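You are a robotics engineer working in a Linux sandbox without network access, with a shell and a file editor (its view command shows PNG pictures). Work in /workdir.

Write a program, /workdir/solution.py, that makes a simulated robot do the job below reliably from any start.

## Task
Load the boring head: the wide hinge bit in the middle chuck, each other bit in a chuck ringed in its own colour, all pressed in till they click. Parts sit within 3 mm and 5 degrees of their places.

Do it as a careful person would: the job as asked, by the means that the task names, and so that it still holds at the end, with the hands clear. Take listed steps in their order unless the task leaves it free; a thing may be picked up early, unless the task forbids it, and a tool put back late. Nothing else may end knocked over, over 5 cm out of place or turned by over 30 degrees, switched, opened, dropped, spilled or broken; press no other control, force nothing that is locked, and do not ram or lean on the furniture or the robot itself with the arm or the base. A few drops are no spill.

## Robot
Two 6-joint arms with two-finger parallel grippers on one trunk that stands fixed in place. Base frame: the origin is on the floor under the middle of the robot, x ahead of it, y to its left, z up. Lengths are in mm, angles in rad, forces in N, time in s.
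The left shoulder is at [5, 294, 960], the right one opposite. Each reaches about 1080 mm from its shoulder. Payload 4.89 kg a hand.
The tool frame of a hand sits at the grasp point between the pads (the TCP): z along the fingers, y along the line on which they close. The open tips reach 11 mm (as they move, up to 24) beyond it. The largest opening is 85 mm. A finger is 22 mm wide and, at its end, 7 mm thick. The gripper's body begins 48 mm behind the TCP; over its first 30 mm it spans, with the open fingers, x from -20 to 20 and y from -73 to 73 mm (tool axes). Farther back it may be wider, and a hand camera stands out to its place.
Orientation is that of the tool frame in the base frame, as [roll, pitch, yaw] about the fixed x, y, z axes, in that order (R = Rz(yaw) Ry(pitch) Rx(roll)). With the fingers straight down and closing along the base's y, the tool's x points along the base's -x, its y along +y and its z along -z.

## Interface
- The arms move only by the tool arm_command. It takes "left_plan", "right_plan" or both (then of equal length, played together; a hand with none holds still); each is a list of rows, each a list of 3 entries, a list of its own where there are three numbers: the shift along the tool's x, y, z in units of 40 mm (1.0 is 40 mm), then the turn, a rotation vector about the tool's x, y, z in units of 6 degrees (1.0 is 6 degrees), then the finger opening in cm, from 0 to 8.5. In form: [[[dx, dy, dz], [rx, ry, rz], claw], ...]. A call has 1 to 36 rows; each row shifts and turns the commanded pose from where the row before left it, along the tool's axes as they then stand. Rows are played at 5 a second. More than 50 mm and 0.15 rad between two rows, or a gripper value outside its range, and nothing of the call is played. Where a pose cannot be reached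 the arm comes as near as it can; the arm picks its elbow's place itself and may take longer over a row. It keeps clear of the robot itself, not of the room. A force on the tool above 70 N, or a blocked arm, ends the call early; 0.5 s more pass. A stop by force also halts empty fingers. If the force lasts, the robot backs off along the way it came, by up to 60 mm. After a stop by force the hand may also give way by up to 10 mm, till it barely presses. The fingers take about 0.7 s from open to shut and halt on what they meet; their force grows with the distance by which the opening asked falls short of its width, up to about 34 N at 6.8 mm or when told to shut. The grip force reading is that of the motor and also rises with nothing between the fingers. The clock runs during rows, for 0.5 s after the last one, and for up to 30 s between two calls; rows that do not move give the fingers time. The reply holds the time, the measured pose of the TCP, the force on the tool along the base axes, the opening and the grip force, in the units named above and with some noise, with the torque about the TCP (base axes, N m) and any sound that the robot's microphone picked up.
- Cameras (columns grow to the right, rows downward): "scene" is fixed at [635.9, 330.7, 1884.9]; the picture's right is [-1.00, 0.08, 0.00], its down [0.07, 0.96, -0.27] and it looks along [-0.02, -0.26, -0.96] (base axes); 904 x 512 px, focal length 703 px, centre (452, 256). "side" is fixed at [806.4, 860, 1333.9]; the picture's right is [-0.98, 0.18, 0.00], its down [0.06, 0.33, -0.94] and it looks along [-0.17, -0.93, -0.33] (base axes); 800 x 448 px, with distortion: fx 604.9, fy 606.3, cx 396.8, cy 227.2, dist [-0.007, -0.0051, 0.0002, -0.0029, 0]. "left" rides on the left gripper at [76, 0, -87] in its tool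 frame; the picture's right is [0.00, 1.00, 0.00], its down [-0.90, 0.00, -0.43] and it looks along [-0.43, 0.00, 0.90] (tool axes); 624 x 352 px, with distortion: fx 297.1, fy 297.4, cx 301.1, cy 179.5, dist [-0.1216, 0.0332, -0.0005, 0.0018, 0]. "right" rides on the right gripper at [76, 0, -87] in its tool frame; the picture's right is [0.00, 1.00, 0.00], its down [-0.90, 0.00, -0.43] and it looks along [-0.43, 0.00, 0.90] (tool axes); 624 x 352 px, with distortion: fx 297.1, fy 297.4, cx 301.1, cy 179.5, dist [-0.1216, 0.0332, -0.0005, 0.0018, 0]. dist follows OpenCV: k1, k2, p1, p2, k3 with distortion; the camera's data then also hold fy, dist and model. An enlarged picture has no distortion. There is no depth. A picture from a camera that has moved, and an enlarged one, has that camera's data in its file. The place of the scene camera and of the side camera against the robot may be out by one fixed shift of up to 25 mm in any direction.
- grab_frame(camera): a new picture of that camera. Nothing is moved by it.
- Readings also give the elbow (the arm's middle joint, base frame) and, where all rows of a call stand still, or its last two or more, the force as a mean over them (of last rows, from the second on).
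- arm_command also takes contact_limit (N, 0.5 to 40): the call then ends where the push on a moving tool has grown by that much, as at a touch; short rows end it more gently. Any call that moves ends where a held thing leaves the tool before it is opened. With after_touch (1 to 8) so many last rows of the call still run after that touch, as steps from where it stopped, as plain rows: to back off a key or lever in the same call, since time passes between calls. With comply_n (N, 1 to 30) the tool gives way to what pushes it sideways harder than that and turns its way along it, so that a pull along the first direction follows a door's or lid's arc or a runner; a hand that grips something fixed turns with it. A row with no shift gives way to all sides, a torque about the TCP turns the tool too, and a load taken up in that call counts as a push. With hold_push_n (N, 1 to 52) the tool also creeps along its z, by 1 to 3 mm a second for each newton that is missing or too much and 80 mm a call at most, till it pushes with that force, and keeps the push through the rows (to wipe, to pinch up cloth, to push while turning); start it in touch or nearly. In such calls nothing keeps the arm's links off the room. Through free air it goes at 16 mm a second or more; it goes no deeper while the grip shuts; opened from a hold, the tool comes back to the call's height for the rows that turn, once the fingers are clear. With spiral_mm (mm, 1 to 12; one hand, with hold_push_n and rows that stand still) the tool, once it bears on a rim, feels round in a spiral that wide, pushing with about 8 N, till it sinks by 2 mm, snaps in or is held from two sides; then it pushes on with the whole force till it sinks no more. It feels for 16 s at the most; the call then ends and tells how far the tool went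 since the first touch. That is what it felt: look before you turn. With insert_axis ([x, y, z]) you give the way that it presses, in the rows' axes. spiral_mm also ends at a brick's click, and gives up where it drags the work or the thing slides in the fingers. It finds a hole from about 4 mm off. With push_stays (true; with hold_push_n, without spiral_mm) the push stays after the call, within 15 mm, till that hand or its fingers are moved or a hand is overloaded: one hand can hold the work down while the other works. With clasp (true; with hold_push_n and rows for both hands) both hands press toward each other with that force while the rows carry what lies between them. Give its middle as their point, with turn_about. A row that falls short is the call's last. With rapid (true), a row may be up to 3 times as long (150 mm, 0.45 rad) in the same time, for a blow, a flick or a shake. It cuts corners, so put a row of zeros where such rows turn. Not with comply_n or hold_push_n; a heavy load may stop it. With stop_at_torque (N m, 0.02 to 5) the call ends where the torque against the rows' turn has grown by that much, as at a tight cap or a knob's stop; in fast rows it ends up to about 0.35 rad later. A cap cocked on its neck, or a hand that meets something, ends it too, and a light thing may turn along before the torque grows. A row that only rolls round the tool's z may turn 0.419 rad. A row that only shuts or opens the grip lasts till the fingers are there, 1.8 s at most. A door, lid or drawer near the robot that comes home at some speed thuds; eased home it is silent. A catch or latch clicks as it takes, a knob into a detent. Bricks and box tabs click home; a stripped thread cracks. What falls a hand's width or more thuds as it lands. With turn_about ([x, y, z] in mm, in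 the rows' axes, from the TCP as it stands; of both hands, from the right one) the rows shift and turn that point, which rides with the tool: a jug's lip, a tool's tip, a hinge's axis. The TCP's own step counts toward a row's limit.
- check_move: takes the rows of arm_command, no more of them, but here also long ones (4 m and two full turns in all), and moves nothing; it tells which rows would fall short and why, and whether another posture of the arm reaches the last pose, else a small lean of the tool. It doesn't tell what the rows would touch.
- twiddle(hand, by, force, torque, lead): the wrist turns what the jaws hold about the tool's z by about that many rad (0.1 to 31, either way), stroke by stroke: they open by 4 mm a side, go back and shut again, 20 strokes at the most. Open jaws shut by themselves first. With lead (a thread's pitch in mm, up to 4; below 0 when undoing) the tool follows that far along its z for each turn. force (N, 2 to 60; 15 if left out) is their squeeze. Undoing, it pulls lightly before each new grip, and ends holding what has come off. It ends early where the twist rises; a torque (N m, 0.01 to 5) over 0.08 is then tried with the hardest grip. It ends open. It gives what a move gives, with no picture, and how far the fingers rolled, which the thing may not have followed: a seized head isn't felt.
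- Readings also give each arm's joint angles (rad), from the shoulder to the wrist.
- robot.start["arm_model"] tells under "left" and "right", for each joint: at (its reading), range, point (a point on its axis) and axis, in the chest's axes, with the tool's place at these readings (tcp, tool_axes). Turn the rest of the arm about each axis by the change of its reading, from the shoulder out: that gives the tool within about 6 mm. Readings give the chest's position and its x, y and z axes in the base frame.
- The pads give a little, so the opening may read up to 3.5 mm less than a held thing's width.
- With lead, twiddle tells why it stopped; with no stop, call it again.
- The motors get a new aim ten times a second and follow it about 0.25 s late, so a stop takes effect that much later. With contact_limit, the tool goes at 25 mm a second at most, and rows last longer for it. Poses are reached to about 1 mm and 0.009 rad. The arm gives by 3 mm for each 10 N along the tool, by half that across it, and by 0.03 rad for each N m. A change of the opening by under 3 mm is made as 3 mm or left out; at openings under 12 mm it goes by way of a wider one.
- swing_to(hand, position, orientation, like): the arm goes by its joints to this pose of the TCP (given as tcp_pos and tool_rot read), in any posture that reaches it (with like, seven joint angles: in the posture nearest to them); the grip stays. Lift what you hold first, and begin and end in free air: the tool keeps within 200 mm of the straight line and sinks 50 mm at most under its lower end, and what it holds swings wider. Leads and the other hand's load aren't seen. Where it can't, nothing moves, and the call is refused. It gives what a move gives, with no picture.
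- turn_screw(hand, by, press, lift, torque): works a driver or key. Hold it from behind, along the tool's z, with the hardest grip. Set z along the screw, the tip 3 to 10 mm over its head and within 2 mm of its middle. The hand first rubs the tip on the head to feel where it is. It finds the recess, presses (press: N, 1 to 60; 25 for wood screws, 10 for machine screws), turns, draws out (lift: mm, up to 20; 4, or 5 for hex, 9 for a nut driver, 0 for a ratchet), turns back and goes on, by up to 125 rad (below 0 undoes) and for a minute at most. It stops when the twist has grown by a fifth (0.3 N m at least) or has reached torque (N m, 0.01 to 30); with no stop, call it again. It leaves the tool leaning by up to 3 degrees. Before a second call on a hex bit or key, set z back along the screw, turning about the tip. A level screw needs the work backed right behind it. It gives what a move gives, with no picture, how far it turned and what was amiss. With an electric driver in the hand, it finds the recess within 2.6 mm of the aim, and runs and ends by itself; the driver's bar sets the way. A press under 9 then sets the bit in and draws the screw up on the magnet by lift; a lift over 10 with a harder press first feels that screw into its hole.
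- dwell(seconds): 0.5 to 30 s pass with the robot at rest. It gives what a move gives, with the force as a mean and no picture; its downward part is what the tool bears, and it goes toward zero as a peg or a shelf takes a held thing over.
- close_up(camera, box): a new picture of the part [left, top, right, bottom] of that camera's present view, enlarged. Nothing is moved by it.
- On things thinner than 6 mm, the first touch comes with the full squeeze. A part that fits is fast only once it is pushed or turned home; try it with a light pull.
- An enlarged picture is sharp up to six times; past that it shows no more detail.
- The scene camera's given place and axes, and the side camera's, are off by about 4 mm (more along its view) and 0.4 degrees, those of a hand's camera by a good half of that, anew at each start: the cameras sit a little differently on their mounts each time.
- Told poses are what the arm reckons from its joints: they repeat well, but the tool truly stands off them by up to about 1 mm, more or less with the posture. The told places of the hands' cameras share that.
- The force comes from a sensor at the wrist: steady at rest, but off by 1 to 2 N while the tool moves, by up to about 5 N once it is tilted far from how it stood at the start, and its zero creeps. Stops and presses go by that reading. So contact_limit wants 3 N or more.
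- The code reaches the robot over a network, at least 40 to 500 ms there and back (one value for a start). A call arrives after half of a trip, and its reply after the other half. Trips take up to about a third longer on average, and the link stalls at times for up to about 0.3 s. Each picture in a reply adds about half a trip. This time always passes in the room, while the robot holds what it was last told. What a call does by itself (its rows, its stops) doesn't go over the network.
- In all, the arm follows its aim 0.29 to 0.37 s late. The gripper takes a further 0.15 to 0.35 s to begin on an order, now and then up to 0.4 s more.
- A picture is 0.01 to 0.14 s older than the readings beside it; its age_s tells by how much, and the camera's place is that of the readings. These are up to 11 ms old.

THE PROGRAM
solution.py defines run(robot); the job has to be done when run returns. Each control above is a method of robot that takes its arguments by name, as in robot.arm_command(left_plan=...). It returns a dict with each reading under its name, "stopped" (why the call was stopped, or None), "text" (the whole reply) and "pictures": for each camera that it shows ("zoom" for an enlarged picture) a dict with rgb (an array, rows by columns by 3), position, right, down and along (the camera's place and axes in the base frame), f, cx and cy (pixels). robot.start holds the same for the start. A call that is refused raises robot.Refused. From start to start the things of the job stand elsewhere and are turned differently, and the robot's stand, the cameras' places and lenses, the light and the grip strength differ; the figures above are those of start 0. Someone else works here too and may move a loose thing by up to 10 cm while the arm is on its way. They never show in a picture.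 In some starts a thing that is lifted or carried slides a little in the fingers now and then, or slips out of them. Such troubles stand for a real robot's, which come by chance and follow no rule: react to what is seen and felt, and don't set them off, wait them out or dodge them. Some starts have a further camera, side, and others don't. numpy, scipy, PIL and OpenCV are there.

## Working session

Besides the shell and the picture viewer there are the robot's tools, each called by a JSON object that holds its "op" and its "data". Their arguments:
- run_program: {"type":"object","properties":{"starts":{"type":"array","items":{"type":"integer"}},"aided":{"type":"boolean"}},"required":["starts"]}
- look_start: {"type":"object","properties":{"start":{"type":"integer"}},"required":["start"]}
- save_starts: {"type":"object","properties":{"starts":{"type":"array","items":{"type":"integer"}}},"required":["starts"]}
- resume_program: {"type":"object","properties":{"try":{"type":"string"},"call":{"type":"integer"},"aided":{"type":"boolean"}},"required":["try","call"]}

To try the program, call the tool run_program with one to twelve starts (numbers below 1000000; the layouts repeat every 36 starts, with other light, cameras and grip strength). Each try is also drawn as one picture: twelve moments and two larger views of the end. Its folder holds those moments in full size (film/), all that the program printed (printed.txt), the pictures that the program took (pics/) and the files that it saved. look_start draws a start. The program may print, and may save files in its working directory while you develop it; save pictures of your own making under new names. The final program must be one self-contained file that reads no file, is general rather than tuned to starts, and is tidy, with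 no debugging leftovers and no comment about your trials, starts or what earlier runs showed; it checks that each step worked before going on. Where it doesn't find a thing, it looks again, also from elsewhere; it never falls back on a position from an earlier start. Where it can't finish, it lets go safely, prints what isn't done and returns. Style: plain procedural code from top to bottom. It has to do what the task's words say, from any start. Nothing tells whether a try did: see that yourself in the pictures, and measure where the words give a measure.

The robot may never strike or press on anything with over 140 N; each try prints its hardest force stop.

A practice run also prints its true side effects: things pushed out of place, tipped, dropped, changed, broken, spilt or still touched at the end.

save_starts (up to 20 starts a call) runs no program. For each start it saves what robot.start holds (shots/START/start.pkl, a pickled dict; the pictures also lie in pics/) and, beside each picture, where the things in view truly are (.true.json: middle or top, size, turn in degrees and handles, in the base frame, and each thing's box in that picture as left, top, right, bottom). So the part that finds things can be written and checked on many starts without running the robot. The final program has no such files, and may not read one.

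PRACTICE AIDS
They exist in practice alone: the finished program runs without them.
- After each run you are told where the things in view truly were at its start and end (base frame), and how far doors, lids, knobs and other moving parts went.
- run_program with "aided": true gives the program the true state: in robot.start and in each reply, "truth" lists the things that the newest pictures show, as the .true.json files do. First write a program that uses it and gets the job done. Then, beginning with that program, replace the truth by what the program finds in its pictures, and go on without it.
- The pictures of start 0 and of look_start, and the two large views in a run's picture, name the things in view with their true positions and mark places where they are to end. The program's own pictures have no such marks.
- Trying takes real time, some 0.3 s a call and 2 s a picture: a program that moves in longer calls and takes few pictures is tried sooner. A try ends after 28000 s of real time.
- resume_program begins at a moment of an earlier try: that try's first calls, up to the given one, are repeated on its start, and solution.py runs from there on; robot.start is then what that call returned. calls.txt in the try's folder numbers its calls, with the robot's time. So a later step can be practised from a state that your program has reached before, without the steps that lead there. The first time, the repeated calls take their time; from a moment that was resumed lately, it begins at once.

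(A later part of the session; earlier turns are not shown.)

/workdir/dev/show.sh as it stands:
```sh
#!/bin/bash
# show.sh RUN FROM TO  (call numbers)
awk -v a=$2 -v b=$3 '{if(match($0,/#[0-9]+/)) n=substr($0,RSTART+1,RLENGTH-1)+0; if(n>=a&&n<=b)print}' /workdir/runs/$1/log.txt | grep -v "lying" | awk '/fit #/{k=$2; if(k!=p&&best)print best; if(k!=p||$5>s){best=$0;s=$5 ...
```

```bash
cd /workdir; dev/show.sh 044_start157 160 215; echo; echo ======; dev/show.sh 044_start162 110 175
```

```text
   rack #160 [753.  -13.7 930.2] 44.39 share 0.94 ooooooo []
RACK (array([753. , -13.7, 930.2]), np.float64(0.7748157379328632)) []
   fit #163 hinge share 0.66 foot [790.4 -62.  905.8] moved [2.5 2.6 0.7] turned 3.1 head 57 slope 9.5 
   fit #164 hinge share 0.66 foot [790.4 -62.1 905.2] moved [1.6 1.1 0.1] turned 3.2 head 57 slope 9.4 
PLAN right w12 axis [0. 1. 0.] pick az19/t12 -3.8 total -16.6 to [ 707.7 -144.   905.1] h-140
   #166 t344 r rows 27 at [ 813.3  -14.9 1024.8] az18/t12 err [ 1.3 -2.2 -0.4] F [-0.4 -0.5 -1.3] w 50.9/0  
   fit #167 hinge share 0.70 foot [790.2 -62.1 904.6] moved [ 3.8  5.8 -0.7] turned 1.4 head 57 slope 10.8 
   #168 t349 r rows 7 at [812.9  -8.9 992.9] az8/t16 err [ 0.6  0.1 -0.1] F [-0.6  0.3 -0.5] w 25.6/0  
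   #169 t352 r rows 8 at [823.9  -6.6 949.6] az8/t16 err [-0.6  0.6 -0.1] F [-0.7 -0.3 -1.2] w 25.6/0 contact_limit 
   #170 t354 r rows 0 at [824.   -6.8 949.8] az8/t16 err  F [-0.3 -0.3 -0.8] w 12.0/28  
   #171 t356 r rows 4 at [824.2  -6.5 974.6] az8/t16 err [ 0.2  0.3 -0.2] F [-0.7 -0.3 -2.7] w 12.0/28  
   #172 t365 r rows 31 at [765.2 -36.7 998.4] az-1/t11 err [110.8 144.9  23.7] F [-0.9  0.3 -0.9] w 0.0/23  stopped in row 9 (right hand): the held thing left the tool
Trouble: the bit is not in the fingers
   #173 t366 r rows 4 at [ 757.1  -36.4 1042.5] az-2/t11 err [ 0.2  0.1 -0.1] F [-0.5 -0.5 -1.2] w 0.0/23  
   #174 t372 r rows 25 at [ 400.3 -449.4 1259.3] az90/t0 err [ 0.3 -0.2 -0.8] F [-0.2  0.1 -0.8] w 0.0/23  
LOAD 3 call 174 real 629
   rack #176 [752.9 -13.6 930.2] 44.39 share 0.94 ooooooo []
RACK (array([752.9, -13.6, 930.2]), np.float64(0.7747539819578466)) []
   fit #179 hinge share 0.68 foot [779.9 -97.8 905.8] moved [0.2 2.3 0.7] turned 3.3 head 75 slope 9.4 
   fit #180 hinge share 0.67 foot [779.9 -97.7 906.2] moved [0.2 2.2 1.1] turned 3.3 head 75 slope 9.7 
PLAN right w12 axis [0. 1. 0.] pick az32/t13 -5.4 total -18.0 to [ 708.5 -143.9  905.1] h-140
   #182 t405 r rows 26 at [ 782.5  -44.3 1024. ] az30/t13 err [ 0.  -0.9 -1.2] F [-0.6 -0.1 -1.2] w 45.6/0  
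   fit #183 hinge share 0.72 foot [779.4 -97.4 904.7] moved [ 1.3  7.1 -1.1] turned 2.5 head 75 slope 11.9 
   #184 t409 r rows 6 at [787.1 -42.9 995.6] az40/t15 err [-0.3  0.1  0.9] F [-0.4 -0.4 -1.3] w 26.4/0  
   #185 t412 r rows 8 at [796.  -35.4 951. ] az39/t15 err [-0.1  0.4 -0.1] F [-0.6  0.  -1.3] w 26.4/0 contact_limit 
   #186 t414 r rows 0 at [796.  -35.4 951.1] az39/t15 err  F [-0.5 -0.4 -1.5] w 12.0/27  
   #187 t416 r rows 4 at [796.3 -35.4 975.7] az39/t15 err [ 0.3  0.  -0.4] F [-0.4 -0.2 -1.9] w 0.0/20  stopped in row 5 (right hand): the held thing left the tool
Trouble: the bit is not in the fingers
   #188 t418 r rows 4 at [ 787.2  -42.6 1019.6] az39/t15 err [-0.4 -0.1  0.3] F [-0.4 -0.6 -1.8] w 0.0/20  
   #189 t424 r rows 26 at [ 399.8 -448.6 1260.6] az39/t0 err [-0.2  0.6  0.5] F [-0.3 -0.3 -0.4] w 0.0/20  
LOAD 3 call 189 real 715
   rack #191 [752.8 -13.5 930.2] 44.44 share 0.94 ooooooo []
RACK (array([752.8, -13.5, 930.2]), np.float64(0.7757035441903103)) []
   fit #194 hinge share 0.64 foot [791.1 -96.7 905.5] moved [1.4 2.6 0.4] turned 3.1 head 57 slope 9.3 
   fit #195 hinge share 0.64 foot [791.1 -96.7 905.9] moved [1.3 2.5 0.7] turned 3.0 head 57 slope 9.3 
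PLAN right w12 axis [ 0. -1.  0.] pick az-18/t32 -3.8 total -15.5 to [ 819.2 -216.9  905.1] h-80
   #197 t456 r rows 29 at [ 761.9  -15.1 1023.4] az-18/t32 err [ 0.7 -1.6 -1.8] F [-0.1 -0.1 -1.3] w 51.2/0  
   fit #198 hinge share 0.68 foot [790.  -96.4 905.9] moved [-1.1  0.3  0.3] turned 0.7 head 56 slope 9.9 
   #199 t460 r rows 7 at [788.2 -24.8 982.6] az-16/t30 err [-0.  -0.5 -0.1] F [-0.3  0.1 -1.4] w 26.4/0  
   #200 t463 r rows 8 at [810.1 -29.8 944.2] az-16/t31 err [-0.1  0.4  0.3] F [-0.8  0.1 -1.7] w 25.9/0 contact_limit 
   #201 t466 r rows 0 at [810.1 -29.8 944.3] az-15/t31 err  F [-1.   0.5 -1.2] w 12.0/28  
   #202 t467 r rows 4 at [810.2 -30.1 969.3] az-16/t31 err [ 0.1 -0.3  0. ] F [-0.1  0.4 -2.4] w 12.0/28  
   #203 t484 r rows 31 at [ 834.3 -280.4  974.9] az-59/t11 err [ 1.1  0.1 -0.6] F [-0.4  1.  -2.1] w 12.0/27  
   #204 t487 r rows 17 at [ 833.2 -279.8  950.8] az-59/t11 err [0.  0.7 8.3] F [-0.4  0.   0. ] w 12.0/28 contact_limit stopped in row 14 (right hand): the force on the t
   #205 t489 r rows 0 at [ 833.2 -279.8  950.8] az-59/t11 err  F [-0.4  0.2 -0.9] w 26.4/0  
   #206 t491 r rows 4 at [ 828.4 -272.3  995. ] az-59/t11 err [-0.3 -0.   0.1] F [-0.8 -0.1 -1. ] w 26.4/0  
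PLAN right w35 axis [-0.6  0.  -0.8] pick az100/t39 -4.2 total -7.6 
   #207 t497 r rows 22 at [ 845.2 -363.  1013.9] az100/t39 err [-0.1  0.3  0.2] F [-0.9 -0.4 -2.3] w 73.9/0  
   fit #208 hinge share 0.16 foot [ 829.6 -302.4  904.4] moved [ 1.6  1.3 -0.7] turned 2.4 head 34 slope 10.8 
Trouble: the hinge bit is not where it was
   #209 t501 r rows 4 at [ 849.4 -391.  1049. ] az100/t39 err [-0.5  0.1  0.3] F [-0.8 -0.5 -2.6] w 73.9/0  
   #210 t506 r rows 22 at [ 401.4 -450.1 1260.3] az164/t0 err [ 1.4 -0.9  0.2] F [-0.7  0.2 -0.8] w 73.9/0  
LOAD 3 call 210 real 838
   rack #212 [752.9 -13.5 930.2] 44.44 share 0.95 ooooooo []
RACK (array([752.9, -13.5, 930.2]), np.float64(0.7755741956108577)) []

======
   #110 t216 l rows 1 at [ 792.1    7.5 1036.5] az-20/t30 err [ 0.6 -0.1 -0.8] F [ 1.5  0.5 13.6] w 8.1/35  heard: snap
   #111 t217 l rows 2 at [ 792.5    7.5 1036.5] az-20/t30 err [ 0.1  0.  -6.9] F [-1.8  1.2  3.3] w 8.1/35  
   #112 t219 l rows 0 at [ 792.3    7.5 1035.6] az-20/t30 err  F [0.6 0.3 0.4] w 21.6/0  
   #113 t221 l rows 4 at [ 772.    14.9 1075. ] az-20/t30 err [ 0.7 -0.3  0.3] F [ 0.4  0.1 -0.2] w 21.6/0  
   fit #114 red share 0.67 foot [798.8   5.8 968.2] moved [0.1 0.6 0.6] turned 0.2 head -92 slope 89.8 
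LOAD 1 call 114 real 331
PLAN left w8 axis [-0.5  0.  -0.9] pick az35/t30 -3.1 total -6.5 
   #115 t226 l rows 15 at [ 795.3  134.1 1025.6] az36/t30 err [-0.8  0.4  0.1] F [-0.5  0.3 -0.7] w 47.6/0  
   fit #116 black share 0.70 foot [823.3 155.2 910.5] moved [-0.8  1.9  0. ] turned 0.0 head 0 slope 90.0 
   #117 t232 l rows 22 at [ 811.   182.  1017.6] az-64/t30 err [ 0.2 -0.1 -0. ] F [ 0.2 -0.2  1.5] w 21.6/0  
   #118 t235 l rows 8 at [820.7 161.1 978.5] az-65/t30 err [ 0.4 -0.6 -0.2] F [0.7 0.7 2. ] w 21.6/0 contact_limit 
   #119 t236 l rows 0 at [820.6 161.  978.3] az-66/t30 err  F [-0.6  0.   1.8] w 7.6/35  
   #120 t238 l rows 7 at [ 820.6  161.4 1031.7] az-66/t30 err [0.  0.4 0.4] F [-0.1  0.5  0.9] w 0.0/29  stopped in row 8 (left hand): the held thing left the tool
Trouble: the bit is not in the fingers
   #121 t240 l rows 4 at [ 810.6  182.  1070.7] az-66/t30 err [-0.6 -0.2  0.2] F [0.3 0.1 0.9] w 0.0/29  
   #122 t246 l rows 23 at [ 399.7  449.5 1258.5] az6/t0 err [-0.2  0.3 -1.6] F [ 0.  -0.3  0.2] w 0.0/29  
LOAD 1 call 122 real 359
   rack #124 [748.2 101.3 930.5] 34.06 share 0.59 ooooxxo []
RACK (array([748.2, 101.3, 930.5]), np.float64(0.5944378693015331)) [('red', array([786.3, 127. , 910.5])), ('black', array([824.4, 152.8, 910.5]))]
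PLAN left w8 axis [-0.5  0.  -0.9] pick az35/t30 -3.1 total -6.4 
   #126 t255 l rows 24 at [ 796.7  133.3 1025.1] az35/t30 err [ 0.3  0.2 -0.4] F [-0.5  0.2 -1. ] w 47.1/0  
   fit #127 black share 0.69 foot [823.9 155.1 910.5] moved [-0.5  2.3  0. ] turned 0.0 head 0 slope 90.0 
   #128 t261 l rows 22 at [ 811.9  182.1 1017.7] az-65/t30 err [0.5 0.1 0.1] F [0.1 0.  1.5] w 22.3/0  
   #129 t264 l rows 8 at [820.6 161.5 978.9] az-65/t30 err [-0.3 -0.1  0.2] F [0.1 0.2 2. ] w 22.3/0 contact_limit 
   #130 t266 l rows 0 at [820.4 161.3 978.7] az-65/t30 err  F [0.  0.5 1.6] w 7.6/35  
   #131 t268 l rows 7 at [ 820.3  161.2 1031.6] az-65/t30 err [-0.1 -0.1 -0.1] F [ 0.8 -0.2  0.1] w 7.6/36  
   #132 t274 l rows 20 at [ 769.1  -20.6 1089.1] az25/t30 err [-0.6  0.1  0.2] F [-0.1  0.4 -1. ] w 7.6/35  
   fit #133 black share 0.70 foot [ 779.7  -14.8 1019.1] moved [ 4.   2.4 -1.6] turned 1.5 head -153 slope 88.3 
   #134 t277 l rows 8 at [ 770.2  -20.8 1058.1] az25/t30 err [0.3 0.3 0.5] F [-0.4  0.2 -1.4] w 7.6/36 contact_limit 
   #135 t278 l rows 0 at [ 770.3  -20.8 1058.1] az25/t30 err  F [ 0.1  0.2 -1.4] w 7.6/36  
   #136 t280 l rows 5 at [ 770.3  -20.1 1057.6] az25/t30 err [-0.8 -0.  10. ] F [-2.7  1.4 15.3] w 7.6/35  
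   #137 t283 l rows 7 at [ 771.4  -19.8 1057.8] az25/t30 err [-0.3 -0.3  0.2] F [-2.7  1.4 15.4] w 7.6/36  
   #138 t286 l rows 7 at [ 768.8  -20.8 1057.6] az25/t31 err [-0.2  0.3 -0.2] F [-0.5  1.4 14.5] w 7.6/36  
   #139 t289 l rows 7 at [ 772.   -21.2 1057.6] az25/t31 err [ 0.5 -0.2  0. ] F [-0.9  0.9 16. ] w 7.6/36  
   #140 t292 l rows 7 at [ 770.5  -19.  1057.5] az25/t30 err [-0.4 -0.1 -0.1] F [-2.3  0.4 16.4] w 7.6/36  
   #141 t294 l rows 7 at [ 770.6  -21.2 1057.5] az25/t31 err [0.2 0.7 0. ] F [-0.7  2.1 15.9] w 7.6/36  
   #142 t297 l rows 7 at [ 769.8  -20.7 1057.5] az25/t31 err [ 0.3 -1.6  0. ] F [-0.4  0.5 14.9] w 7.6/36  
   #143 t300 l rows 7 at [ 773.8  -19.2 1057.8] az25/t31 err [0.3 0.8 0.3] F [-0.6  0.2 15.8] w 7.6/36  
   #144 t302 l rows 7 at [ 768.3  -22.  1057.5] az25/t31 err [-0.2 -0.3 -0.3] F [ 0.   0.9 15.3] w 7.6/36  
   #145 t305 l rows 7 at [ 773.5  -21.  1057.7] az25/t31 err [ 0.1 -0.2  0.2] F [-0.7  0.7 15.7] w 7.6/36  
   #146 t308 l rows 7 at [ 772.2  -19.2 1057.7] az25/t30 err [-0.1 -0.6  0. ] F [-2.1  0.6 16.6] w 7.6/36  
   #147 t311 l rows 7 at [ 770.1  -22.4 1057.5] az25/t31 err [ 0.7  0.7 -0.2] F [ 0.1  0.7 16.1] w 7.6/35  
   #148 t313 l rows 7 at [ 768.4  -21.2 1057.6] az25/t30 err [-0.4 -1.   0.1] F [-2.5 -0.2 14.8] w 7.6/35  
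   #149 t316 l rows 7 at [ 771.9  -22.9 1057.7] az25/t30 err [-0.1  0.5  0.1] F [-2.8  1.6 16. ] w 7.6/36  
   #150 t319 l rows 7 at [ 769.6  -19.4 1057.5] az25/t31 err [-0.1 -1.1 -0.2] F [-0.9 -0.5 15. ] w 7.6/36  
   #151 t322 l rows 7 at [ 774.5  -20.5 1057.8] az25/t30 err [-0.   0.4  0.3] F [-2.5  1.1 16.2] w 7.6/36  
   #152 t324 l rows 7 at [ 773.7  -18.3 1057.5] az25/t31 err [ 0.3 -0.2 -0.3] F [-0.2  0.  15.9] w 7.6/36  
   #153 t327 l rows 7 at [ 768.9  -22.7 1057.6] az25/t31 err [0.7 0.9 0.1] F [-0.1  1.2 15.7] w 7.6/36  
   #154 t330 l rows 7 at [ 767.2  -21.7 1057.6] az25/t31 err [-0.4 -1.2  0. ] F [-1.1  0.3 14.6] w 7.6/36  
   #155 t332 l rows 7 at [ 772.9  -23.  1057.5] az25/t30 err [-0.4 -0.4 -0.1] F [-3.2  1.4 16.1] w 7.6/36  
   #156 t335 l rows 7 at [ 770.9  -17.9 1057.7] az25/t31 err [0.1 0.4 0.2] F [ 0.2 -0.7 15.4] w 7.6/36  
   #157 t338 l rows 7 at [ 770.7  -23.2 1057.4] az25/t30 err [ 0.2  0.4 -0.3] F [-1.8  2.  16.2] w 7.6/36  
   #158 t341 l rows 7 at [ 768.2  -19.4 1057.4] az25/t31 err [-0.3 -0.7  0. ] F [-1.   0.1 14.6] w 7.6/36  
   #159 t343 l rows 7 at [ 774.8  -19.  1057.7] az25/t30 err [ 0.3 -0.   0.3] F [-2.1  1.1 16.1] w 7.6/35  
   #160 t346 l rows 7 at [ 767.1  -21.9 1057.4] az25/t31 err [ 0.2  0.8 -0.3] F [-1.   1.5 15.1] w 7.6/36  
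   #161 t349 l rows 7 at [ 774.7  -22.  1057.6] az25/t30 err [ 0.1 -0.9  0.2] F [-3.1  1.  15.9] w 7.6/36  
   #162 t352 l rows 7 at [ 772.4  -17.6 1057.4] az25/t31 err [-0.1 -0.3 -0.2] F [-0.2  0.1 15.8] w 7.6/36  
   #163 t354 l rows 7 at [ 769.3  -23.7 1057.6] az25/t31 err [-0.   0.7  0.2] F [ 0.1  2.5 16.6] w 7.6/36  
   #164 t357 l rows 7 at [ 767.1  -19.9 1057.3] az25/t31 err [ 0.  -0.6 -0.3] F [-0.9  0.3 15.1] w 7.6/36  
   #165 t360 l rows 7 at [ 776.1  -19.2 1057.7] az25/t30 err [0.2 0.5 0.4] F [-2.5  1.2 15.9] w 7.6/35  
   #166 t362 l rows 7 at [ 775.2  -17.3 1057.6] az25/t31 err [ 0.3 -0.3 -0.1] F [ 0.1 -0.3 16.1] w 7.6/36  
   #167 t365 l rows 7 at [ 766.9  -23.8 1057.5] az25/t31 err [-0.1  0.1 -0.1] F [ 0.   0.9 15.5] w 7.6/36  
   #168 t368 l rows 7 at [ 765.9  -22.3 1057.3] az25/t31 err [ 0.1 -0.8 -0.2] F [-1.2  1.  14.7] w 7.6/36  
   #169 t371 l rows 7 at [ 776.   -18.3 1057.2] az25/t31 err [-0.2  0.2 -0.1] F [-1.   0.3 16.6] w 7.6/35  
   #170 t374 l rows 7 at [ 766.2  -22.9 1057.4] az25/t31 err [0.6 0.4 0.2] F [-0.1  3.1 15.4] w 7.6/36  
   #171 t375 l rows 4 at [ 766.8  -23.4 1078.1] az25/t30 err [ 0.6 -0.5 -9.4] F [ 0.  -0.6 -1.5] w 7.6/36  
   #172 t377 l rows 5 at [ 769.8  -21.3 1087.1] az25/t30 err [-0.1 -0.2 -0.5] F [-0.4  0.1 -0.7] w 7.6/36  
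   fit #173 black share 0.66 foot [ 779.4  -15.9 1017.3] moved [ 3.7  1.9 -2.8] turned 1.3 head -156 slope 89.0 
   #174 t380 l rows 8 at [ 769.8  -21.2 1057.9] az21/t30 err [ 0.2 -0.6  0.6] F [-0.3 -0.2 -0.8] w 7.6/35 contact_limit 
   #175 t381 l rows 0 at [ 769.7  -21.2 1057.9] az21/t30 err  F [ 0.1 -0.3 -0.7] w 7.6/36  
```

View /workdir/runs/044_start157/film.png

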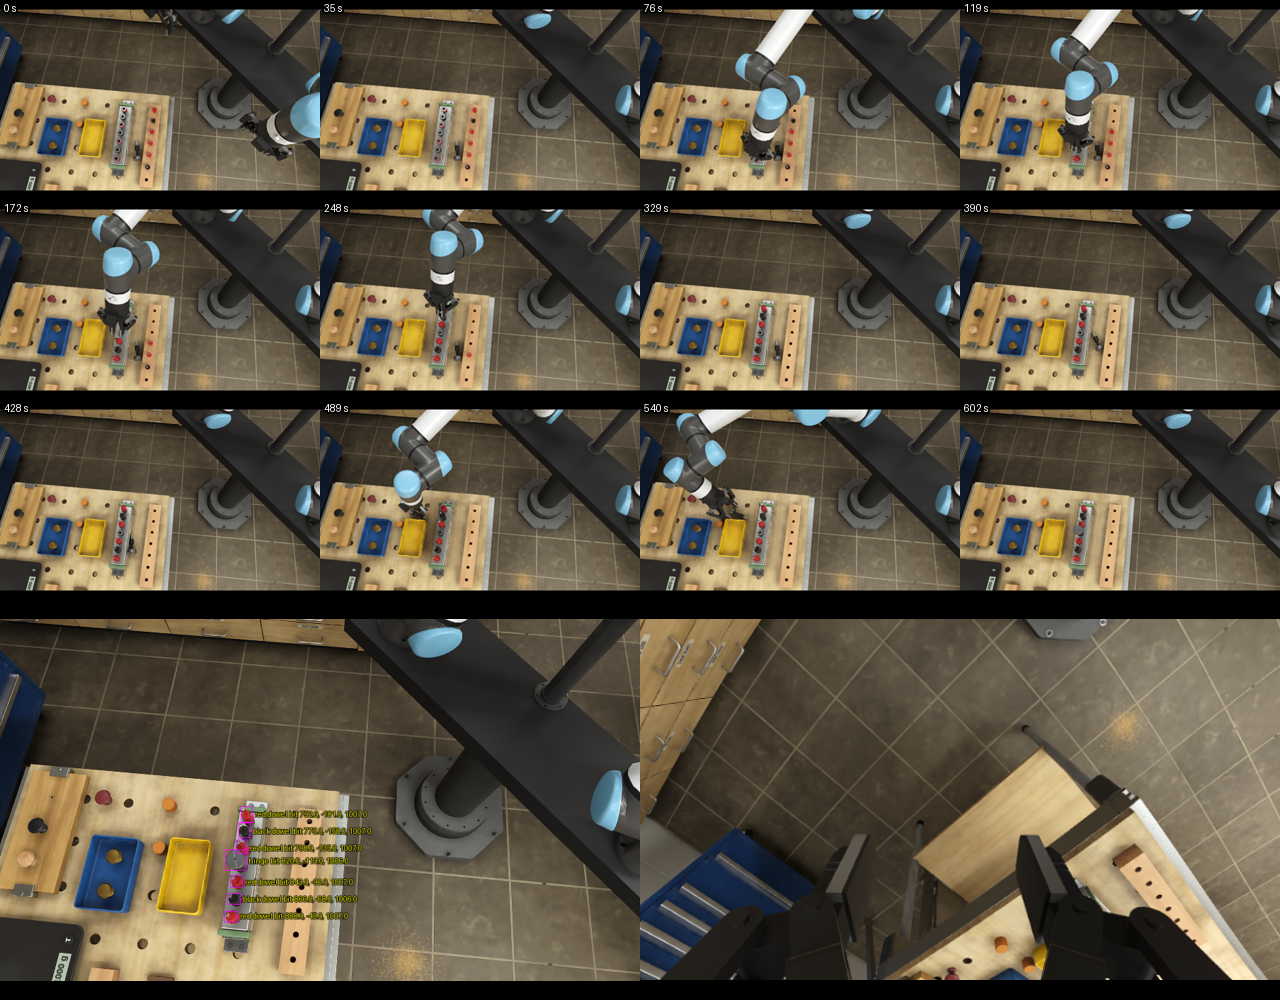

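```bash
cd /workdir; dev/show.sh 044_start162 170 235 | cut -c1-150; grep -E "^HEAD|fingers|head #" runs/044_start162/log.txt; grep -E "fit #(133|173)" runs/044_start162/log.txt; dev/show.sh 044_start162 14 108 | grep -v "rows [0-9] at" | cut -c1-150
```

```text
   #170 t374 l rows 7 at [ 766.2  -22.9 1057.4] az25/t31 err [0.6 0.4 0.2] F [-0.1  3.1 15.4] w 7.6/36  
   #171 t375 l rows 4 at [ 766.8  -23.4 1078.1] az25/t30 err [ 0.6 -0.5 -9.4] F [ 0.  -0.6 -1.5] w 7.6/36  
   #172 t377 l rows 5 at [ 769.8  -21.3 1087.1] az25/t30 err [-0.1 -0.2 -0.5] F [-0.4  0.1 -0.7] w 7.6/36  
   fit #173 black share 0.66 foot [ 779.4  -15.9 1017.3] moved [ 3.7  1.9 -2.8] turned 1.3 head -156 slope 89.0 
   #174 t380 l rows 8 at [ 769.8  -21.2 1057.9] az21/t30 err [ 0.2 -0.6  0.6] F [-0.3 -0.2 -0.8] w 7.6/35 contact_limit 
   #175 t381 l rows 0 at [ 769.7  -21.2 1057.9] az21/t30 err  F [ 0.1 -0.3 -0.7] w 7.6/36  
   #176 t384 l rows 5 at [ 769.6  -20.3 1057.6] az21/t31 err [-1.   0.2 10.2] F [-3.1  1.1 15.6] w 7.6/36  
   #177 t386 l rows 7 at [ 771.6  -19.3 1057.4] az21/t31 err [ 0.4  0.4 -0.2] F [-3.3  1.  15.6] w 7.6/36  
   #178 t389 l rows 7 at [ 768.8  -20.8 1057.1] az21/t31 err [-0.2 -0.4 -0.3] F [-0.5  1.5 16. ] w 7.6/36  
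   #179 t392 l rows 7 at [ 771.2  -20.5 1057.4] az21/t31 err [-0.2  0.6  0.3] F [-2.9  1.5 16. ] w 7.6/36  
   #180 t395 l rows 7 at [ 770.5  -18.7 1057.2] az21/t31 err [ 0.1 -0.4 -0.2] F [-1.1  0.4 16.1] w 7.6/36  
   #181 t397 l rows 7 at [ 770.2  -20.8 1057.5] az21/t31 err [0.1 0.7 0.3] F [-0.5  1.9 16. ] w 7.6/36  
   #182 t400 l rows 7 at [ 769.3  -19.2 1057.3] az21/t31 err [-0.  -0.6 -0.2] F [-1.   0.6 15.6] w 7.6/36  
   #183 t403 l rows 7 at [ 773.2  -19.1 1057.4] az21/t31 err [ 0.  -0.1  0.1] F [-2.7  0.8 16.2] w 7.6/36  
   #184 t406 l rows 7 at [ 767.8  -20.8 1057. ] az21/t31 err [ 0.   0.4 -0.4] F [ 0.   1.4 16.2] w 7.6/36  
   #185 t408 l rows 7 at [ 773.2  -20.6 1057.5] az21/t31 err [ 0.2 -0.4  0.5] F [-2.4  1.1 15.7] w 7.6/36  
   #186 t411 l rows 7 at [ 771.9  -18.1 1057.5] az21/t31 err [-0.3  0.1  0. ] F [-1.2 -0.2 15.2] w 7.6/36  
   #187 t414 l rows 7 at [ 768.6  -21.7 1057.3] az21/t31 err [-0.2  0.3 -0.2] F [-1.7  2.  16.1] w 7.6/36  
   #188 t417 l rows 7 at [ 767.8  -19.8 1057.3] az21/t31 err [ 0.  -0.4  0. ] F [-0.9  0.2 15.9] w 7.6/36  
   #189 t419 l rows 7 at [ 771.7  -21.9 1057.4] az21/t31 err [0.5 0.6 0.1] F [-2.4  1.7 15.6] w 7.6/36  
   #190 t422 l rows 7 at [ 769.6  -17.7 1057.2] az21/t31 err [-0.2 -0.4 -0.2] F [-0.3  0.1 16. ] w 7.6/36  
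   #191 t425 l rows 7 at [ 774.3  -19.3 1057.4] az21/t31 err [-0.   0.6  0.2] F [-0.8  1.1 15.3] w 7.6/36  
   #192 t428 l rows 7 at [ 773.5  -17.6 1057.2] az21/t31 err [ 0.1 -0.5 -0.2] F [-1.1  0.7 15.7] w 7.6/36  
   #193 t430 l rows 7 at [ 767.6  -22.4 1057.3] az21/t31 err [-0.   0.1  0.1] F [-1.3  1.7 16.5] w 7.6/36  
   #194 t433 l rows 7 at [ 766.6  -20.6 1057. ] az21/t31 err [-0.1 -0.5 -0.3] F [-1.5  1.1 15.6] w 7.6/35  
   #195 t436 l rows 7 at [ 772.7  -21.6 1057.3] az21/t31 err [-0.   0.5  0.3] F [-2.5  1.  16.2] w 7.6/36  
   #196 t438 l rows 7 at [ 770.9  -17.2 1057.3] az21/t31 err [-0.  -0.2  0. ] F [-0.7 -0.5 16.5] w 7.6/36  
   #197 t441 l rows 7 at [ 770.3  -22.4 1057.3] az21/t31 err [0.3 0.5 0. ] F [-1.6  2.2 15.4] w 7.6/36  
   #198 t444 l rows 7 at [ 768.1  -18.9 1057.3] az21/t31 err [-0.3 -1.1  0. ] F [-2.9 -1.2 16.1] w 7.6/36  
   #199 t447 l rows 7 at [ 774.5  -18.3 1057.5] az21/t31 err [0.  0.6 0.2] F [-0.9  0.7 15.4] w 7.6/36  
   #200 t449 l rows 7 at [ 766.7  -21.5 1057.1] az21/t31 err [ 0.3 -0.  -0.4] F [-0.2  1.3 16.5] w 7.6/36  
   #201 t452 l rows 7 at [ 774.1  -20.9 1057.2] az21/t31 err [-0.2  0.3  0.1] F [-1.1 -0.2 15.4] w 7.6/36  
   #202 t455 l rows 7 at [ 772.4  -16.5 1057.4] az21/t31 err [ 0.1 -0.2  0.2] F [-0.4 -0.2 16.1] w 7.6/36  
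   #203 t458 l rows 7 at [ 768.8  -23.1 1057.3] az21/t31 err [ 0.   0.2 -0.1] F [-0.5  1.9 15.6] w 7.6/36  
   #204 t460 l rows 7 at [ 766.7  -19.3 1057.2] az21/t31 err [-0.3 -0.8 -0.1] F [-2.3  0.8 16.2] w 7.6/36  
   #205 t463 l rows 7 at [ 775.9  -19.1 1057.3] az21/t31 err [0.4 0.7 0.1] F [-0.9  1.3 15.7] w 7.6/35  
   #206 t466 l rows 7 at [ 775.   -17.2 1057.3] az21/t31 err [ 0.1 -0.4  0. ] F [-1.3 -0.1 15.3] w 7.6/35  
   #207 t468 l rows 7 at [ 766.2  -22.5 1057. ] az21/t31 err [-0.2  0.6 -0.3] F [-0.3  1.7 16.4] w 7.6/35  
   #208 t471 l rows 7 at [ 765.4  -20.7 1049.5] az21/t31 err [ 0.1 -0.4 -7.5] F [-1.5  0.7  4.5] w 7.6/36  
   #209 t473 l rows 1 at [ 765.6  -20.7 1045.1] az21/t31 err [ 0.7 -0.3 -0.9] F [-0.6  0.2  2.2] w 7.1/36  
   #210 t474 l rows 1 at [ 765.6  -20.6 1044.2] az21/t31 err [ 0.2 -0.1  1.9] F [-0.2 -0.1  5.7] w 7.1/36  
   #211 t476 l rows 1 at [ 765.5  -20.6 1044.1] az21/t31 err [-0.  -0.1  1.8] F [-0.5  0.3  8.7] w 7.1/36  
   #212 t477 l rows 1 at [ 765.3  -20.6 1044.1] az21/t31 err [-0.  -0.2  1.8] F [-0.5  0.7 11.8] w 7.6/36  
   #213 t478 l rows 1 at [ 765.8  -20.7 1044.1] az21/t31 err [-0.4  0.5 -4.6] F [-2.3  1.   4.9] w 7.6/36  
   fit #214 black share 0.64 foot [775.3 -15.8 975. ] moved [-0.8  1.6 -2.4] turned 0.4 head -97 slope 89.6 
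   #215 t480 l rows 1 at [ 765.5  -20.7 1044. ] az21/t31 err [ 0.4 -0.4  3.4] F [-1.1  1.  10.1] w 7.6/36  
   #216 t482 l rows 1 at [ 764.8  -20.7 1044.1] az20/t31 err [-0.3 -0.4  3.6] F [ 1.8  0.3 14.5] w 7.1/36  
   #217 t483 l rows 1 at [ 764.8  -20.5 1044. ] az20/t31 err [-0.5  0.   3.4] F [-0.1 -0.6 19.3] w 7.1/36  
   #218 t485 l rows 1 at [ 764.6  -20.5 1043.8] az20/t31 err [-0.1  0.1  3.3] F [-0.1 -1.  25.8] w 7.1/36  
   #219 t486 l rows 1 at [ 764.5  -20.7 1043.6] az20/t32 err [-0.   0.   3.3] F [ 0.6  1.2 30.5] w 7.6/36  
   #220 t488 l rows 1 at [ 765.7  -20.  1035.7] az20/t32 err [ 1.1  0.2 -4.4] F [ 3.1  0.2 24.5] w 7.6/36  heard: snap
   #221 t490 l rows 3 at [ 766.8  -19.9 1035.8] az21/t31 err [  0.7   0.5 -12.5] F [ 3.2 -1.3  2.7] w 7.6/36  
   #222 t492 l rows 0 at [ 766.8  -19.9 1035.8] az21/t31 err  F [-0.4 -0.7 -0.7] w 22.3/0  
   #223 t494 l rows 4 at [ 744.7  -28.  1072.6] az21/t30 err [-0.5  0.1 -1.8] F [-0.2 -0.2 -1.3] w 22.3/0  
   fit #224 black share 0.61 foot [775.5 -15.7 967.9] moved [-0.5  1.6  0.3] turned 0.1 head -159 slope 89.9 
LOAD 0 call 224 real 723
PLAN left w8 axis [-0.5  0.  -0.9] pick az-10/t30 -2.8 total -6.1 
   #225 t498 l rows 13 at [ 752.9  132.5 1025.4] az-10/t30 err [ 0.3 -0.5 -0.1] F [-0.3 -0.1 -0.6] w 47.1/0  
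   fit #226 red share 0.65 foot [786.7 127.3 910.5] moved [0.4 0.3 0. ] turned 0.0 head 0 slope 90.0 
   #227 t501 l rows 6 at [ 757.3  132.5 1016.7] az-10/t30 err [-0.2  0.  -0.9] F [-0.3 -0.4  0.2] w 22.3/0  
   #228 t504 l rows 8 at [779.5 129.2 979.9] az-10/t30 err [-0.1  0.6  1.2] F [ 0.  -0.1 -0.1] w 22.3/0 contact_limit 
   #229 t506 l rows 0 at [779.5 129.1 979.8] az-10/t30 err  F [-0.3  0.   0. ] w 8.1/36  
   #230 t508 l rows 7 at [ 779.7  129.2 1032.6] az-10/t30 err [ 0.2  0.1 -0.2] F [ 0.  -0.7 -1.7] w 8.1/36  
   #231 t513 l rows 15 at [ 746.7  -43.5 1090.3] az30/t30 err [ 0.  -0.3  0.4] F [-0.3  0.3 -1.6] w 8.1/36  
   fit #232 red share 0.74 foot [ 752.4  -39.4 1021.1] moved [-1.   1.1  0.2] turned 0.6 head 28 slope 89.3 
   #233 t516 l rows 8 at [ 747.3  -43.5 1060.1] az21/t30 err [ 0.6 -0.2  0.4] F [-0.8  0.3 -1.2] w 8.1/36 contact_limit 
   #234 t517 l rows 0 at [ 747.3  -43.5 1060.1] az21/t30 err  F [-1.  -0.2 -0.7] w 8.1/36  
   #235 t520 l rows 5 at [ 743.6  -43.4 1056.6] az21/t30 err [-0.8 -0.4  7. ] F [-1.3  0.4 10.3] w 8.1/36  
   head #4 [831.9  35.6 998.7] 44.68 share 0.98
   fingers #6 [-1.9  1.3  0.3] 0.89
   head #7 [821.5  28.  987.5] 44.97 share 0.96
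   fingers #10 [-2.2  2.6  2.8] 0.89
   head #11 [821.1  27.8 987.6] 45.01 share 0.87
HEAD (array([821.3,  27.9, 987.5]), np.float64(0.785271973704085)) ['red', 'black', 'red', 'hinge', 'red', 'black', 'red'] {'scene': array([-10.6,  -7.7, -11.1]), 'right': array([-2.2,  2.6,  2.8]), 'left': array([-1.9,  1.3,  0.3]), 'side': array([0., 0., 0.])} {'scene': array([ 99., 100., 105.]), 'right': array([101., 100., 104.]), 'left': array([101., 100., 108.]), 'side': array([100., 100., 100.])}
Trouble: the bit is not in the fingers
   fit #133 black share 0.64 foot [ 775.5  -16.7 1022.1] moved [-0.3  0.5  1.3] turned 0.2 head -129 slope 89.7 
   fit #133 black share 0.70 foot [ 779.7  -14.8 1019.1] moved [ 4.   2.4 -1.6] turned 1.5 head -153 slope 88.3 
   fit #173 black share 0.61 foot [ 775.7  -17.6 1020.3] moved [-0.1  0.1  0.3] turned 0.1 head 26 slope 89.8 
   fit #173 black share 0.66 foot [ 779.4  -15.9 1017.3] moved [ 3.7  1.9 -2.8] turned 1.3 head -156 slope 89.0 
   rack #15 [748.5 100.9 930.5] 34.71 share 0.72 xxxxxxo []
RACK (array([748.5, 100.9, 930.5]), np.float64(0.6057168193788608)) [('red', array([635.1,  22.4, 910.5])), ('black', array([672.9,  48.6, 910.5])), (
PLAN left w8 axis [-0.5  0.  -0.9] pick az-25/t30 -2.7 total -6.4 
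   #17 t44 l rows 23 at [ 604.1   35.9 1026.6] az-25/t30 err [ 0.1 -0.9  1.1] F [0.8 0.1 0.2] w 47.1/0  
   fit #18 red share 0.64 foot [635.9  20.9 910.5] moved [ 0.8 -1.5  0. ] turned 0.0 head 0 slope 90.0 
   #23 t60 l rows 20 at [ 881.7   97.  1088.4] az-11/t30 err [-0.3  0.6 -0.2] F [ 1.   0.  -0.3] w 7.6/36  
   fit #24 red share 0.72 foot [ 888.4   96.1 1019.6] moved [-0.4 -0.2 -0.8] turned 0.2 head -140 slope 89.8 
   fit #31 red share 0.73 foot [889.4  96.2 974.6] moved [ 0.2  0.4 -0.1] turned 0.2 head -31 slope 89.8 
   fit #39 red share 0.66 foot [890.   96.1 967.6] moved [0.8 0.3 0. ] turned 0.1 head -150 slope 89.9 
LOAD 5 call 39 real 126
PLAN left w8 axis [-0.5  0.  -0.9] pick az-20/t30 -2.7 total -6.2 
   #40 t87 l rows 13 at [ 640.1   60.  1027.2] az-21/t30 err [-0.6 -0.3  1.7] F [ 1.2  0.4 -0.1] w 47.6/0  
   fit #41 black share 0.71 foot [673.3  47.7 910.5] moved [ 0.4 -0.9  0. ] turned 0.0 head 0 slope 90.0 
   #46 t101 l rows 16 at [ 859.2   71.7 1088.9] az20/t30 err [-0.1  1.  -0.2] F [ 0.  -0.1 -1.3] w 8.1/36  
   fit #47 black share 0.64 foot [ 868.5   75.4 1018.2] moved [ 2.   1.3 -2.2] turned 0.5 head 86 slope 89.4 
   fit #58 black share 0.74 foot [866.6  74.9 974.6] moved [-0.   1.8  0. ] turned 0.3 head -107 slope 89.7 
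   fit #66 black share 0.66 foot [866.   74.4 968.4] moved [-0.5  1.2  0.8] turned 0.3 head 22 slope 89.7 
LOAD 4 call 66 real 203
PLAN left w8 axis [-0.5  0.  -0.9] pick az-20/t30 -2.7 total -6.1 
   #67 t139 l rows 12 at [ 678.2   85.4 1025.7] az-20/t30 err [-0.3 -1.1  0.2] F [ 1.1 -0.4  0.3] w 47.6/0  
   fit #68 red share 0.65 foot [710.7  74.3 910.5] moved [ 0.  -0.5  0. ] turned 0.0 head 0 slope 90.0 
   #73 t152 l rows 13 at [ 836.3   46.9 1088.9] az20/t30 err [-0.3 -0.2  0.7] F [ 0.   0.  -0.8] w 8.1/36  
   fit #74 red share 0.75 foot [ 846.5   50.7 1019.3] moved [ 2.3  0.8 -2. ] turned 0.8 head 78 slope 89.0 
   fit #81 red share 0.70 foot [843.3  52.  975.2] moved [-0.6  1.5  0.7] turned 0.7 head -20 slope 89.3 
   fit #88 red share 0.73 foot [844.1  52.  968. ] moved [0.2 1.5 0.5] turned 0.3 head 173 slope 89.7 
LOAD 2 call 88 real 255
PLAN left w8 axis [-0.5  0.  -0.9] pick az-15/t30 -2.7 total -5.6 
   #89 t177 l rows 11 at [ 715.3  110.  1025.6] az-15/t30 err [-0.1  0.2  0.1] F [0.6 0.3 0.1] w 47.6/0  
   fit #90 red share 0.66 foot [748.7 100.7 910.5] moved [ 0.2 -0.2  0. ] turned 0.0 head 0 slope 90.0 
   #95 t190 l rows 11 at [ 791.6    7.8 1090.6] az-21/t30 err [-0.1  0.1  1.1] F [ 0.3 -0.1  0. ] w 8.1/36  
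   fit #96 red share 0.76 foot [ 801.4    4.6 1019.8] moved [ 2.4 -0.4 -1.9] turned 0.5 head -116 slope 89.9 
   fit #106 red share 0.77 foot [799.1   5.5 974.7] moved [0.4 0.3 0.1] turned 0.4 head -41 slope 89.6 
```

```bash
cd /workdir; cat dev/mont.py; ls runs/044_start162 | grep "^f" | tr '\n' ' '; dev/show.sh 044_start157 210 232
```

```text
import sys
from PIL import Image, ImageDraw
out,cols=sys.argv[1],int(sys.argv[2]); fs=sys.argv[3:]
ims=[Image.open(f).convert('RGB') for f in fs]
w=max(i.width for i in ims); h=max(i.height for i in ims)
W=Image.new('RGB',(w*cols,h*((len(ims)+cols-1)//cols)))
for k,(i,f) in enumerate(zip(ims,fs)):
    ImageDraw.Draw(i).text((4,2),'/'.join(f.split('/')[-3:]) if 'pics' in f else '/'.join(f.split('/')[-2:]),fill=(255,0,255),font_size=14); W.paste(i,((k%cols)*w,(k//cols)*h))
W.save(out,quality=92)
f004.jpg f007.jpg f011.jpg f015.jpg f018.jpg f024.jpg f031.jpg f039.jpg f041.jpg f047.jpg f058.jpg f066.jpg f068.jpg f074.jpg f081.jpg f088.jpg f090.jpg f096.jpg f106.jpg f114.jpg f116.jpg f124.jpg f127.jpg f133.jpg f173.jpg f214.jpg f224.jpg f226.jpg f232.jpg f245.jpg f253.jpg f256.jpg f259.jpg f262.jpg f269.jpg f275.jpg f289.jpg film film.png    #210 t506 r rows 22 at [ 401.4 -450.1 1260.3] az164/t0 err [ 1.4 -0.9  0.2] F [-0.7  0.2 -0.8] w 73.9/0  
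LOAD 3 call 210 real 838
   rack #212 [752.9 -13.5 930.2] 44.44 share 0.95 ooooooo []
RACK (array([752.9, -13.5, 930.2]), np.float64(0.7755741956108577)) []
   fit #215 hinge share 0.66 foot [ 828.5 -214.6  905.7] moved [-3.2  3.9  0.6] turned 4.9 head -65 slope 10.1 
   fit #216 hinge share 0.18 foot [ 874.  -285.2  903.5] moved [ 0.2  0.4 -1.6] turned 2.2 head 128 slope 12.3 
   fit #217 hinge share 0.05 foot [451.8 -70.  905.6] moved [-0.   0.2  0.5] turned 1.6 head 53 slope 10.1 
   fit #218 hinge share 0.09 foot [522.8   1.8 906.5] moved [-0.9  0.2  1.4] turned 4.3 head -140 slope 8.7 
   fit #219 hinge share 0.18 foot [934.5 -45.7 901.8] moved [-0.4  2.2 -0. ] turned 3.7 head 160 slope 62.1 
   fit #220 hinge share 0.16 foot [864.3 -94.4 961. ] moved [ 0.3 -2.9  0.9] turned 1.7 head -146 slope 10.1 
PLAN right w35 axis [-0.8  0.  -0.6] pick az110/t30 -4.4 total -8.6 
   #221 t532 r rows 23 at [ 868.2 -337.9 1025.4] az110/t30 err [-0.4 -0.2  0.5] F [-0.6  0.  -2.3] w 73.9/0  
   fit #222 hinge share 0.73 foot [ 827.3 -214.1  905.3] moved [-1.3  0.5 -0.4] turned 0.4 head -65 slope 10.1 
   #223 t537 r rows 8 at [ 867.1 -305.6  968.3] az110/t30 err [0.2 0.2 0.1] F [-0.6 -0.2 -1.7] w 48.8/0  
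   #224 t540 r rows 8 at [ 859.6 -285.1  928.9] az110/t30 err [ 0.5 -0.5 -0.4] F [-0.3 -0.4 -2. ] w 48.8/0 contact_limit 
   #225 t542 r rows 0 at [ 859.6 -285.2  929. ] az110/t30 err  F [-0.3 -0.4 -1.9] w 34.7/28  
   #226 t544 r rows 4 at [ 859.8 -285.1  954. ] az111/t30 err [0.2 0.1 0. ] F [-0.6  0.  -3.9] w 34.7/28  
   #227 t562 r rows 25 at [ 812.2 -116.6 1101.1] az30/t50 err [-0.3  0.4 -0.1] F [-0.2 -0.4 -4.2] w 34.7/28  
   fit #228 hinge share 0.79 foot [ 824.9 -109.5 1020.9] moved [4.5 2.7 0.9] turned 3.4 head -150 slope 86.8 
   #229 t566 r rows 8 at [ 813.2 -117.9 1071. ] az35/t47 err [ 0.6  0.1 -0. ] F [-0.1  0.1 -3.7] w 34.7/27 contact_limit 
   #230 t567 r rows 0 at [ 813.2 -117.9 1071. ] az35/t47 err  F [ 0.   0.1 -3.6] w 34.7/28  
   #231 t569 r rows 5 at [ 812.6 -117.6 1061.6] az35/t47 err [-0.6  0.3  1.1] F [-0.3  1.4 -0.3] w 34.7/28  
   #232 t571 r rows 1 at [ 812.6 -117.5 1057.9] az35/t47 err [ 0.1 -0.3 -0.2] F [-0.1  1.2 -1. ] w 34.7/28  
```

```bash
cd /workdir; grep -E "#208|lying" runs/044_start157/log.txt | tail -24 | cut -c1-220; python3 dev/mont.py dev/m.jpg 2 runs/044_start157/f208.jpg runs/044_start157/f222.jpg runs/044_start157/f215.jpg runs/044_start162/f133.jpg
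```

```text
   lying [(0.9, array([789.5, -88.9, 953.1])), (0.77, array([834.1, -27.1, 953.1]))]
   lying [(0.89, array([787.2, -92.5, 938.6])), (0.77, array([833.1, -30.7, 938.6]))]
   lying [(0.87, array([795.3, -89.6, 903.5])), (0.78, array([845.5, -40.4, 903.5]))]
   lying [(0.83, array([797. , -85.5, 902.7])), (0.81, array([832.5, -34. , 902.7]))]
   lying [(0.83, array([831.9, -40.7, 901.8])), (0.82, array([797.2, -84.3, 901.8]))]
   lying [(0.87, array([ 788.1, -100.3,  905.1]))]
   lying [(0.76, array([ 828. , -303.7,  905.1]))]
   fit #208 hinge share 0.13 foot [ 822.  -216.6  905.2] moved [2.8 0.2 0.1] turned 0.5 head -80 slope 10.8 
   fit #208 hinge share 0.14 foot [ 819.  -207.4  904.3] moved [ 1.   2.6 -0.8] turned 1.1 head -80 slope 11.8 
   fit #208 hinge share 0.14 foot [ 825.7 -222.9  905.3] moved [5.3 0.8 0.2] turned 1.0 head -81 slope 10.2 
   fit #208 hinge share 0.16 foot [ 829.6 -302.4  904.4] moved [ 1.6  1.3 -0.7] turned 2.4 head 34 slope 10.8 
   fit #208 hinge share 0.13 foot [ 823.  -305.8  904.1] moved [ 0.6  2.1 -1. ] turned 2.5 head 38 slope 12.2 
   fit #208 hinge share 0.16 foot [ 829.6 -302.1  904. ] moved [-4.1 -2.5 -1.1] turned 2.8 head 33 slope 11.3 
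   lying [(0.86, array([ 828.2, -212.4,  905.1])), (0.77, array([ 878. , -291.2,  905.1])), (0.77, array([451.8, -70.2, 905.1])), (0.76, array([523.7,   1.7, 905.1]))]
   lying [(0.73, array([853.8, -41.2, 905.1])), (0.72, array([903.7, -83.9, 905.1])), (0.72, array([ 749. , -153.7,  905.1])), (0.7, array([ 787.8, -198.6,  905.1]))]
   lying [(0.71, array([850.1, -46.6, 935.1])), (0.7, array([ 873.2, -116.7,  935.1])), (0.69, array([ 849.7, -139.6,  935.1])), (0.68, array([ 826.5, -161.6,  935.1]))]
   lying [(0.73, array([ 801.3, -166.3,  960.1])), (0.72, array([869.7, -87.3, 960.1])), (0.72, array([ 826.3, -141.3,  960.1])), (0.71, array([ 748.9, -231.7,  960.1]))]
   lying [(0.82, array([ 833.2, -202.8,  966.5])), (0.76, array([ 882.7, -251.3,  966.5]))]
   lying [(0.8, array([ 828.4, -202.8,  953.1])), (0.72, array([ 885.1, -257.5,  953.1]))]
   lying [(0.76, array([ 822.2, -203.5,  938.6])), (0.72, array([896.3, -80.1, 938.6]))]
   lying [(0.8, array([ 827.3, -212.4,  903.5])), (0.72, array([ 745.5, -155.4,  903.5]))]
   lying [(0.86, array([ 831. , -215.5,  902.7])), (0.74, array([940.5, -63.9, 902.7]))]
   lying [(0.85, array([ 832.6, -223. ,  901.8])), (0.75, array([941.5, -50.1, 901.8]))]
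   lying [(0.79, array([ 905.8, -279. ,  905.1]))]
```

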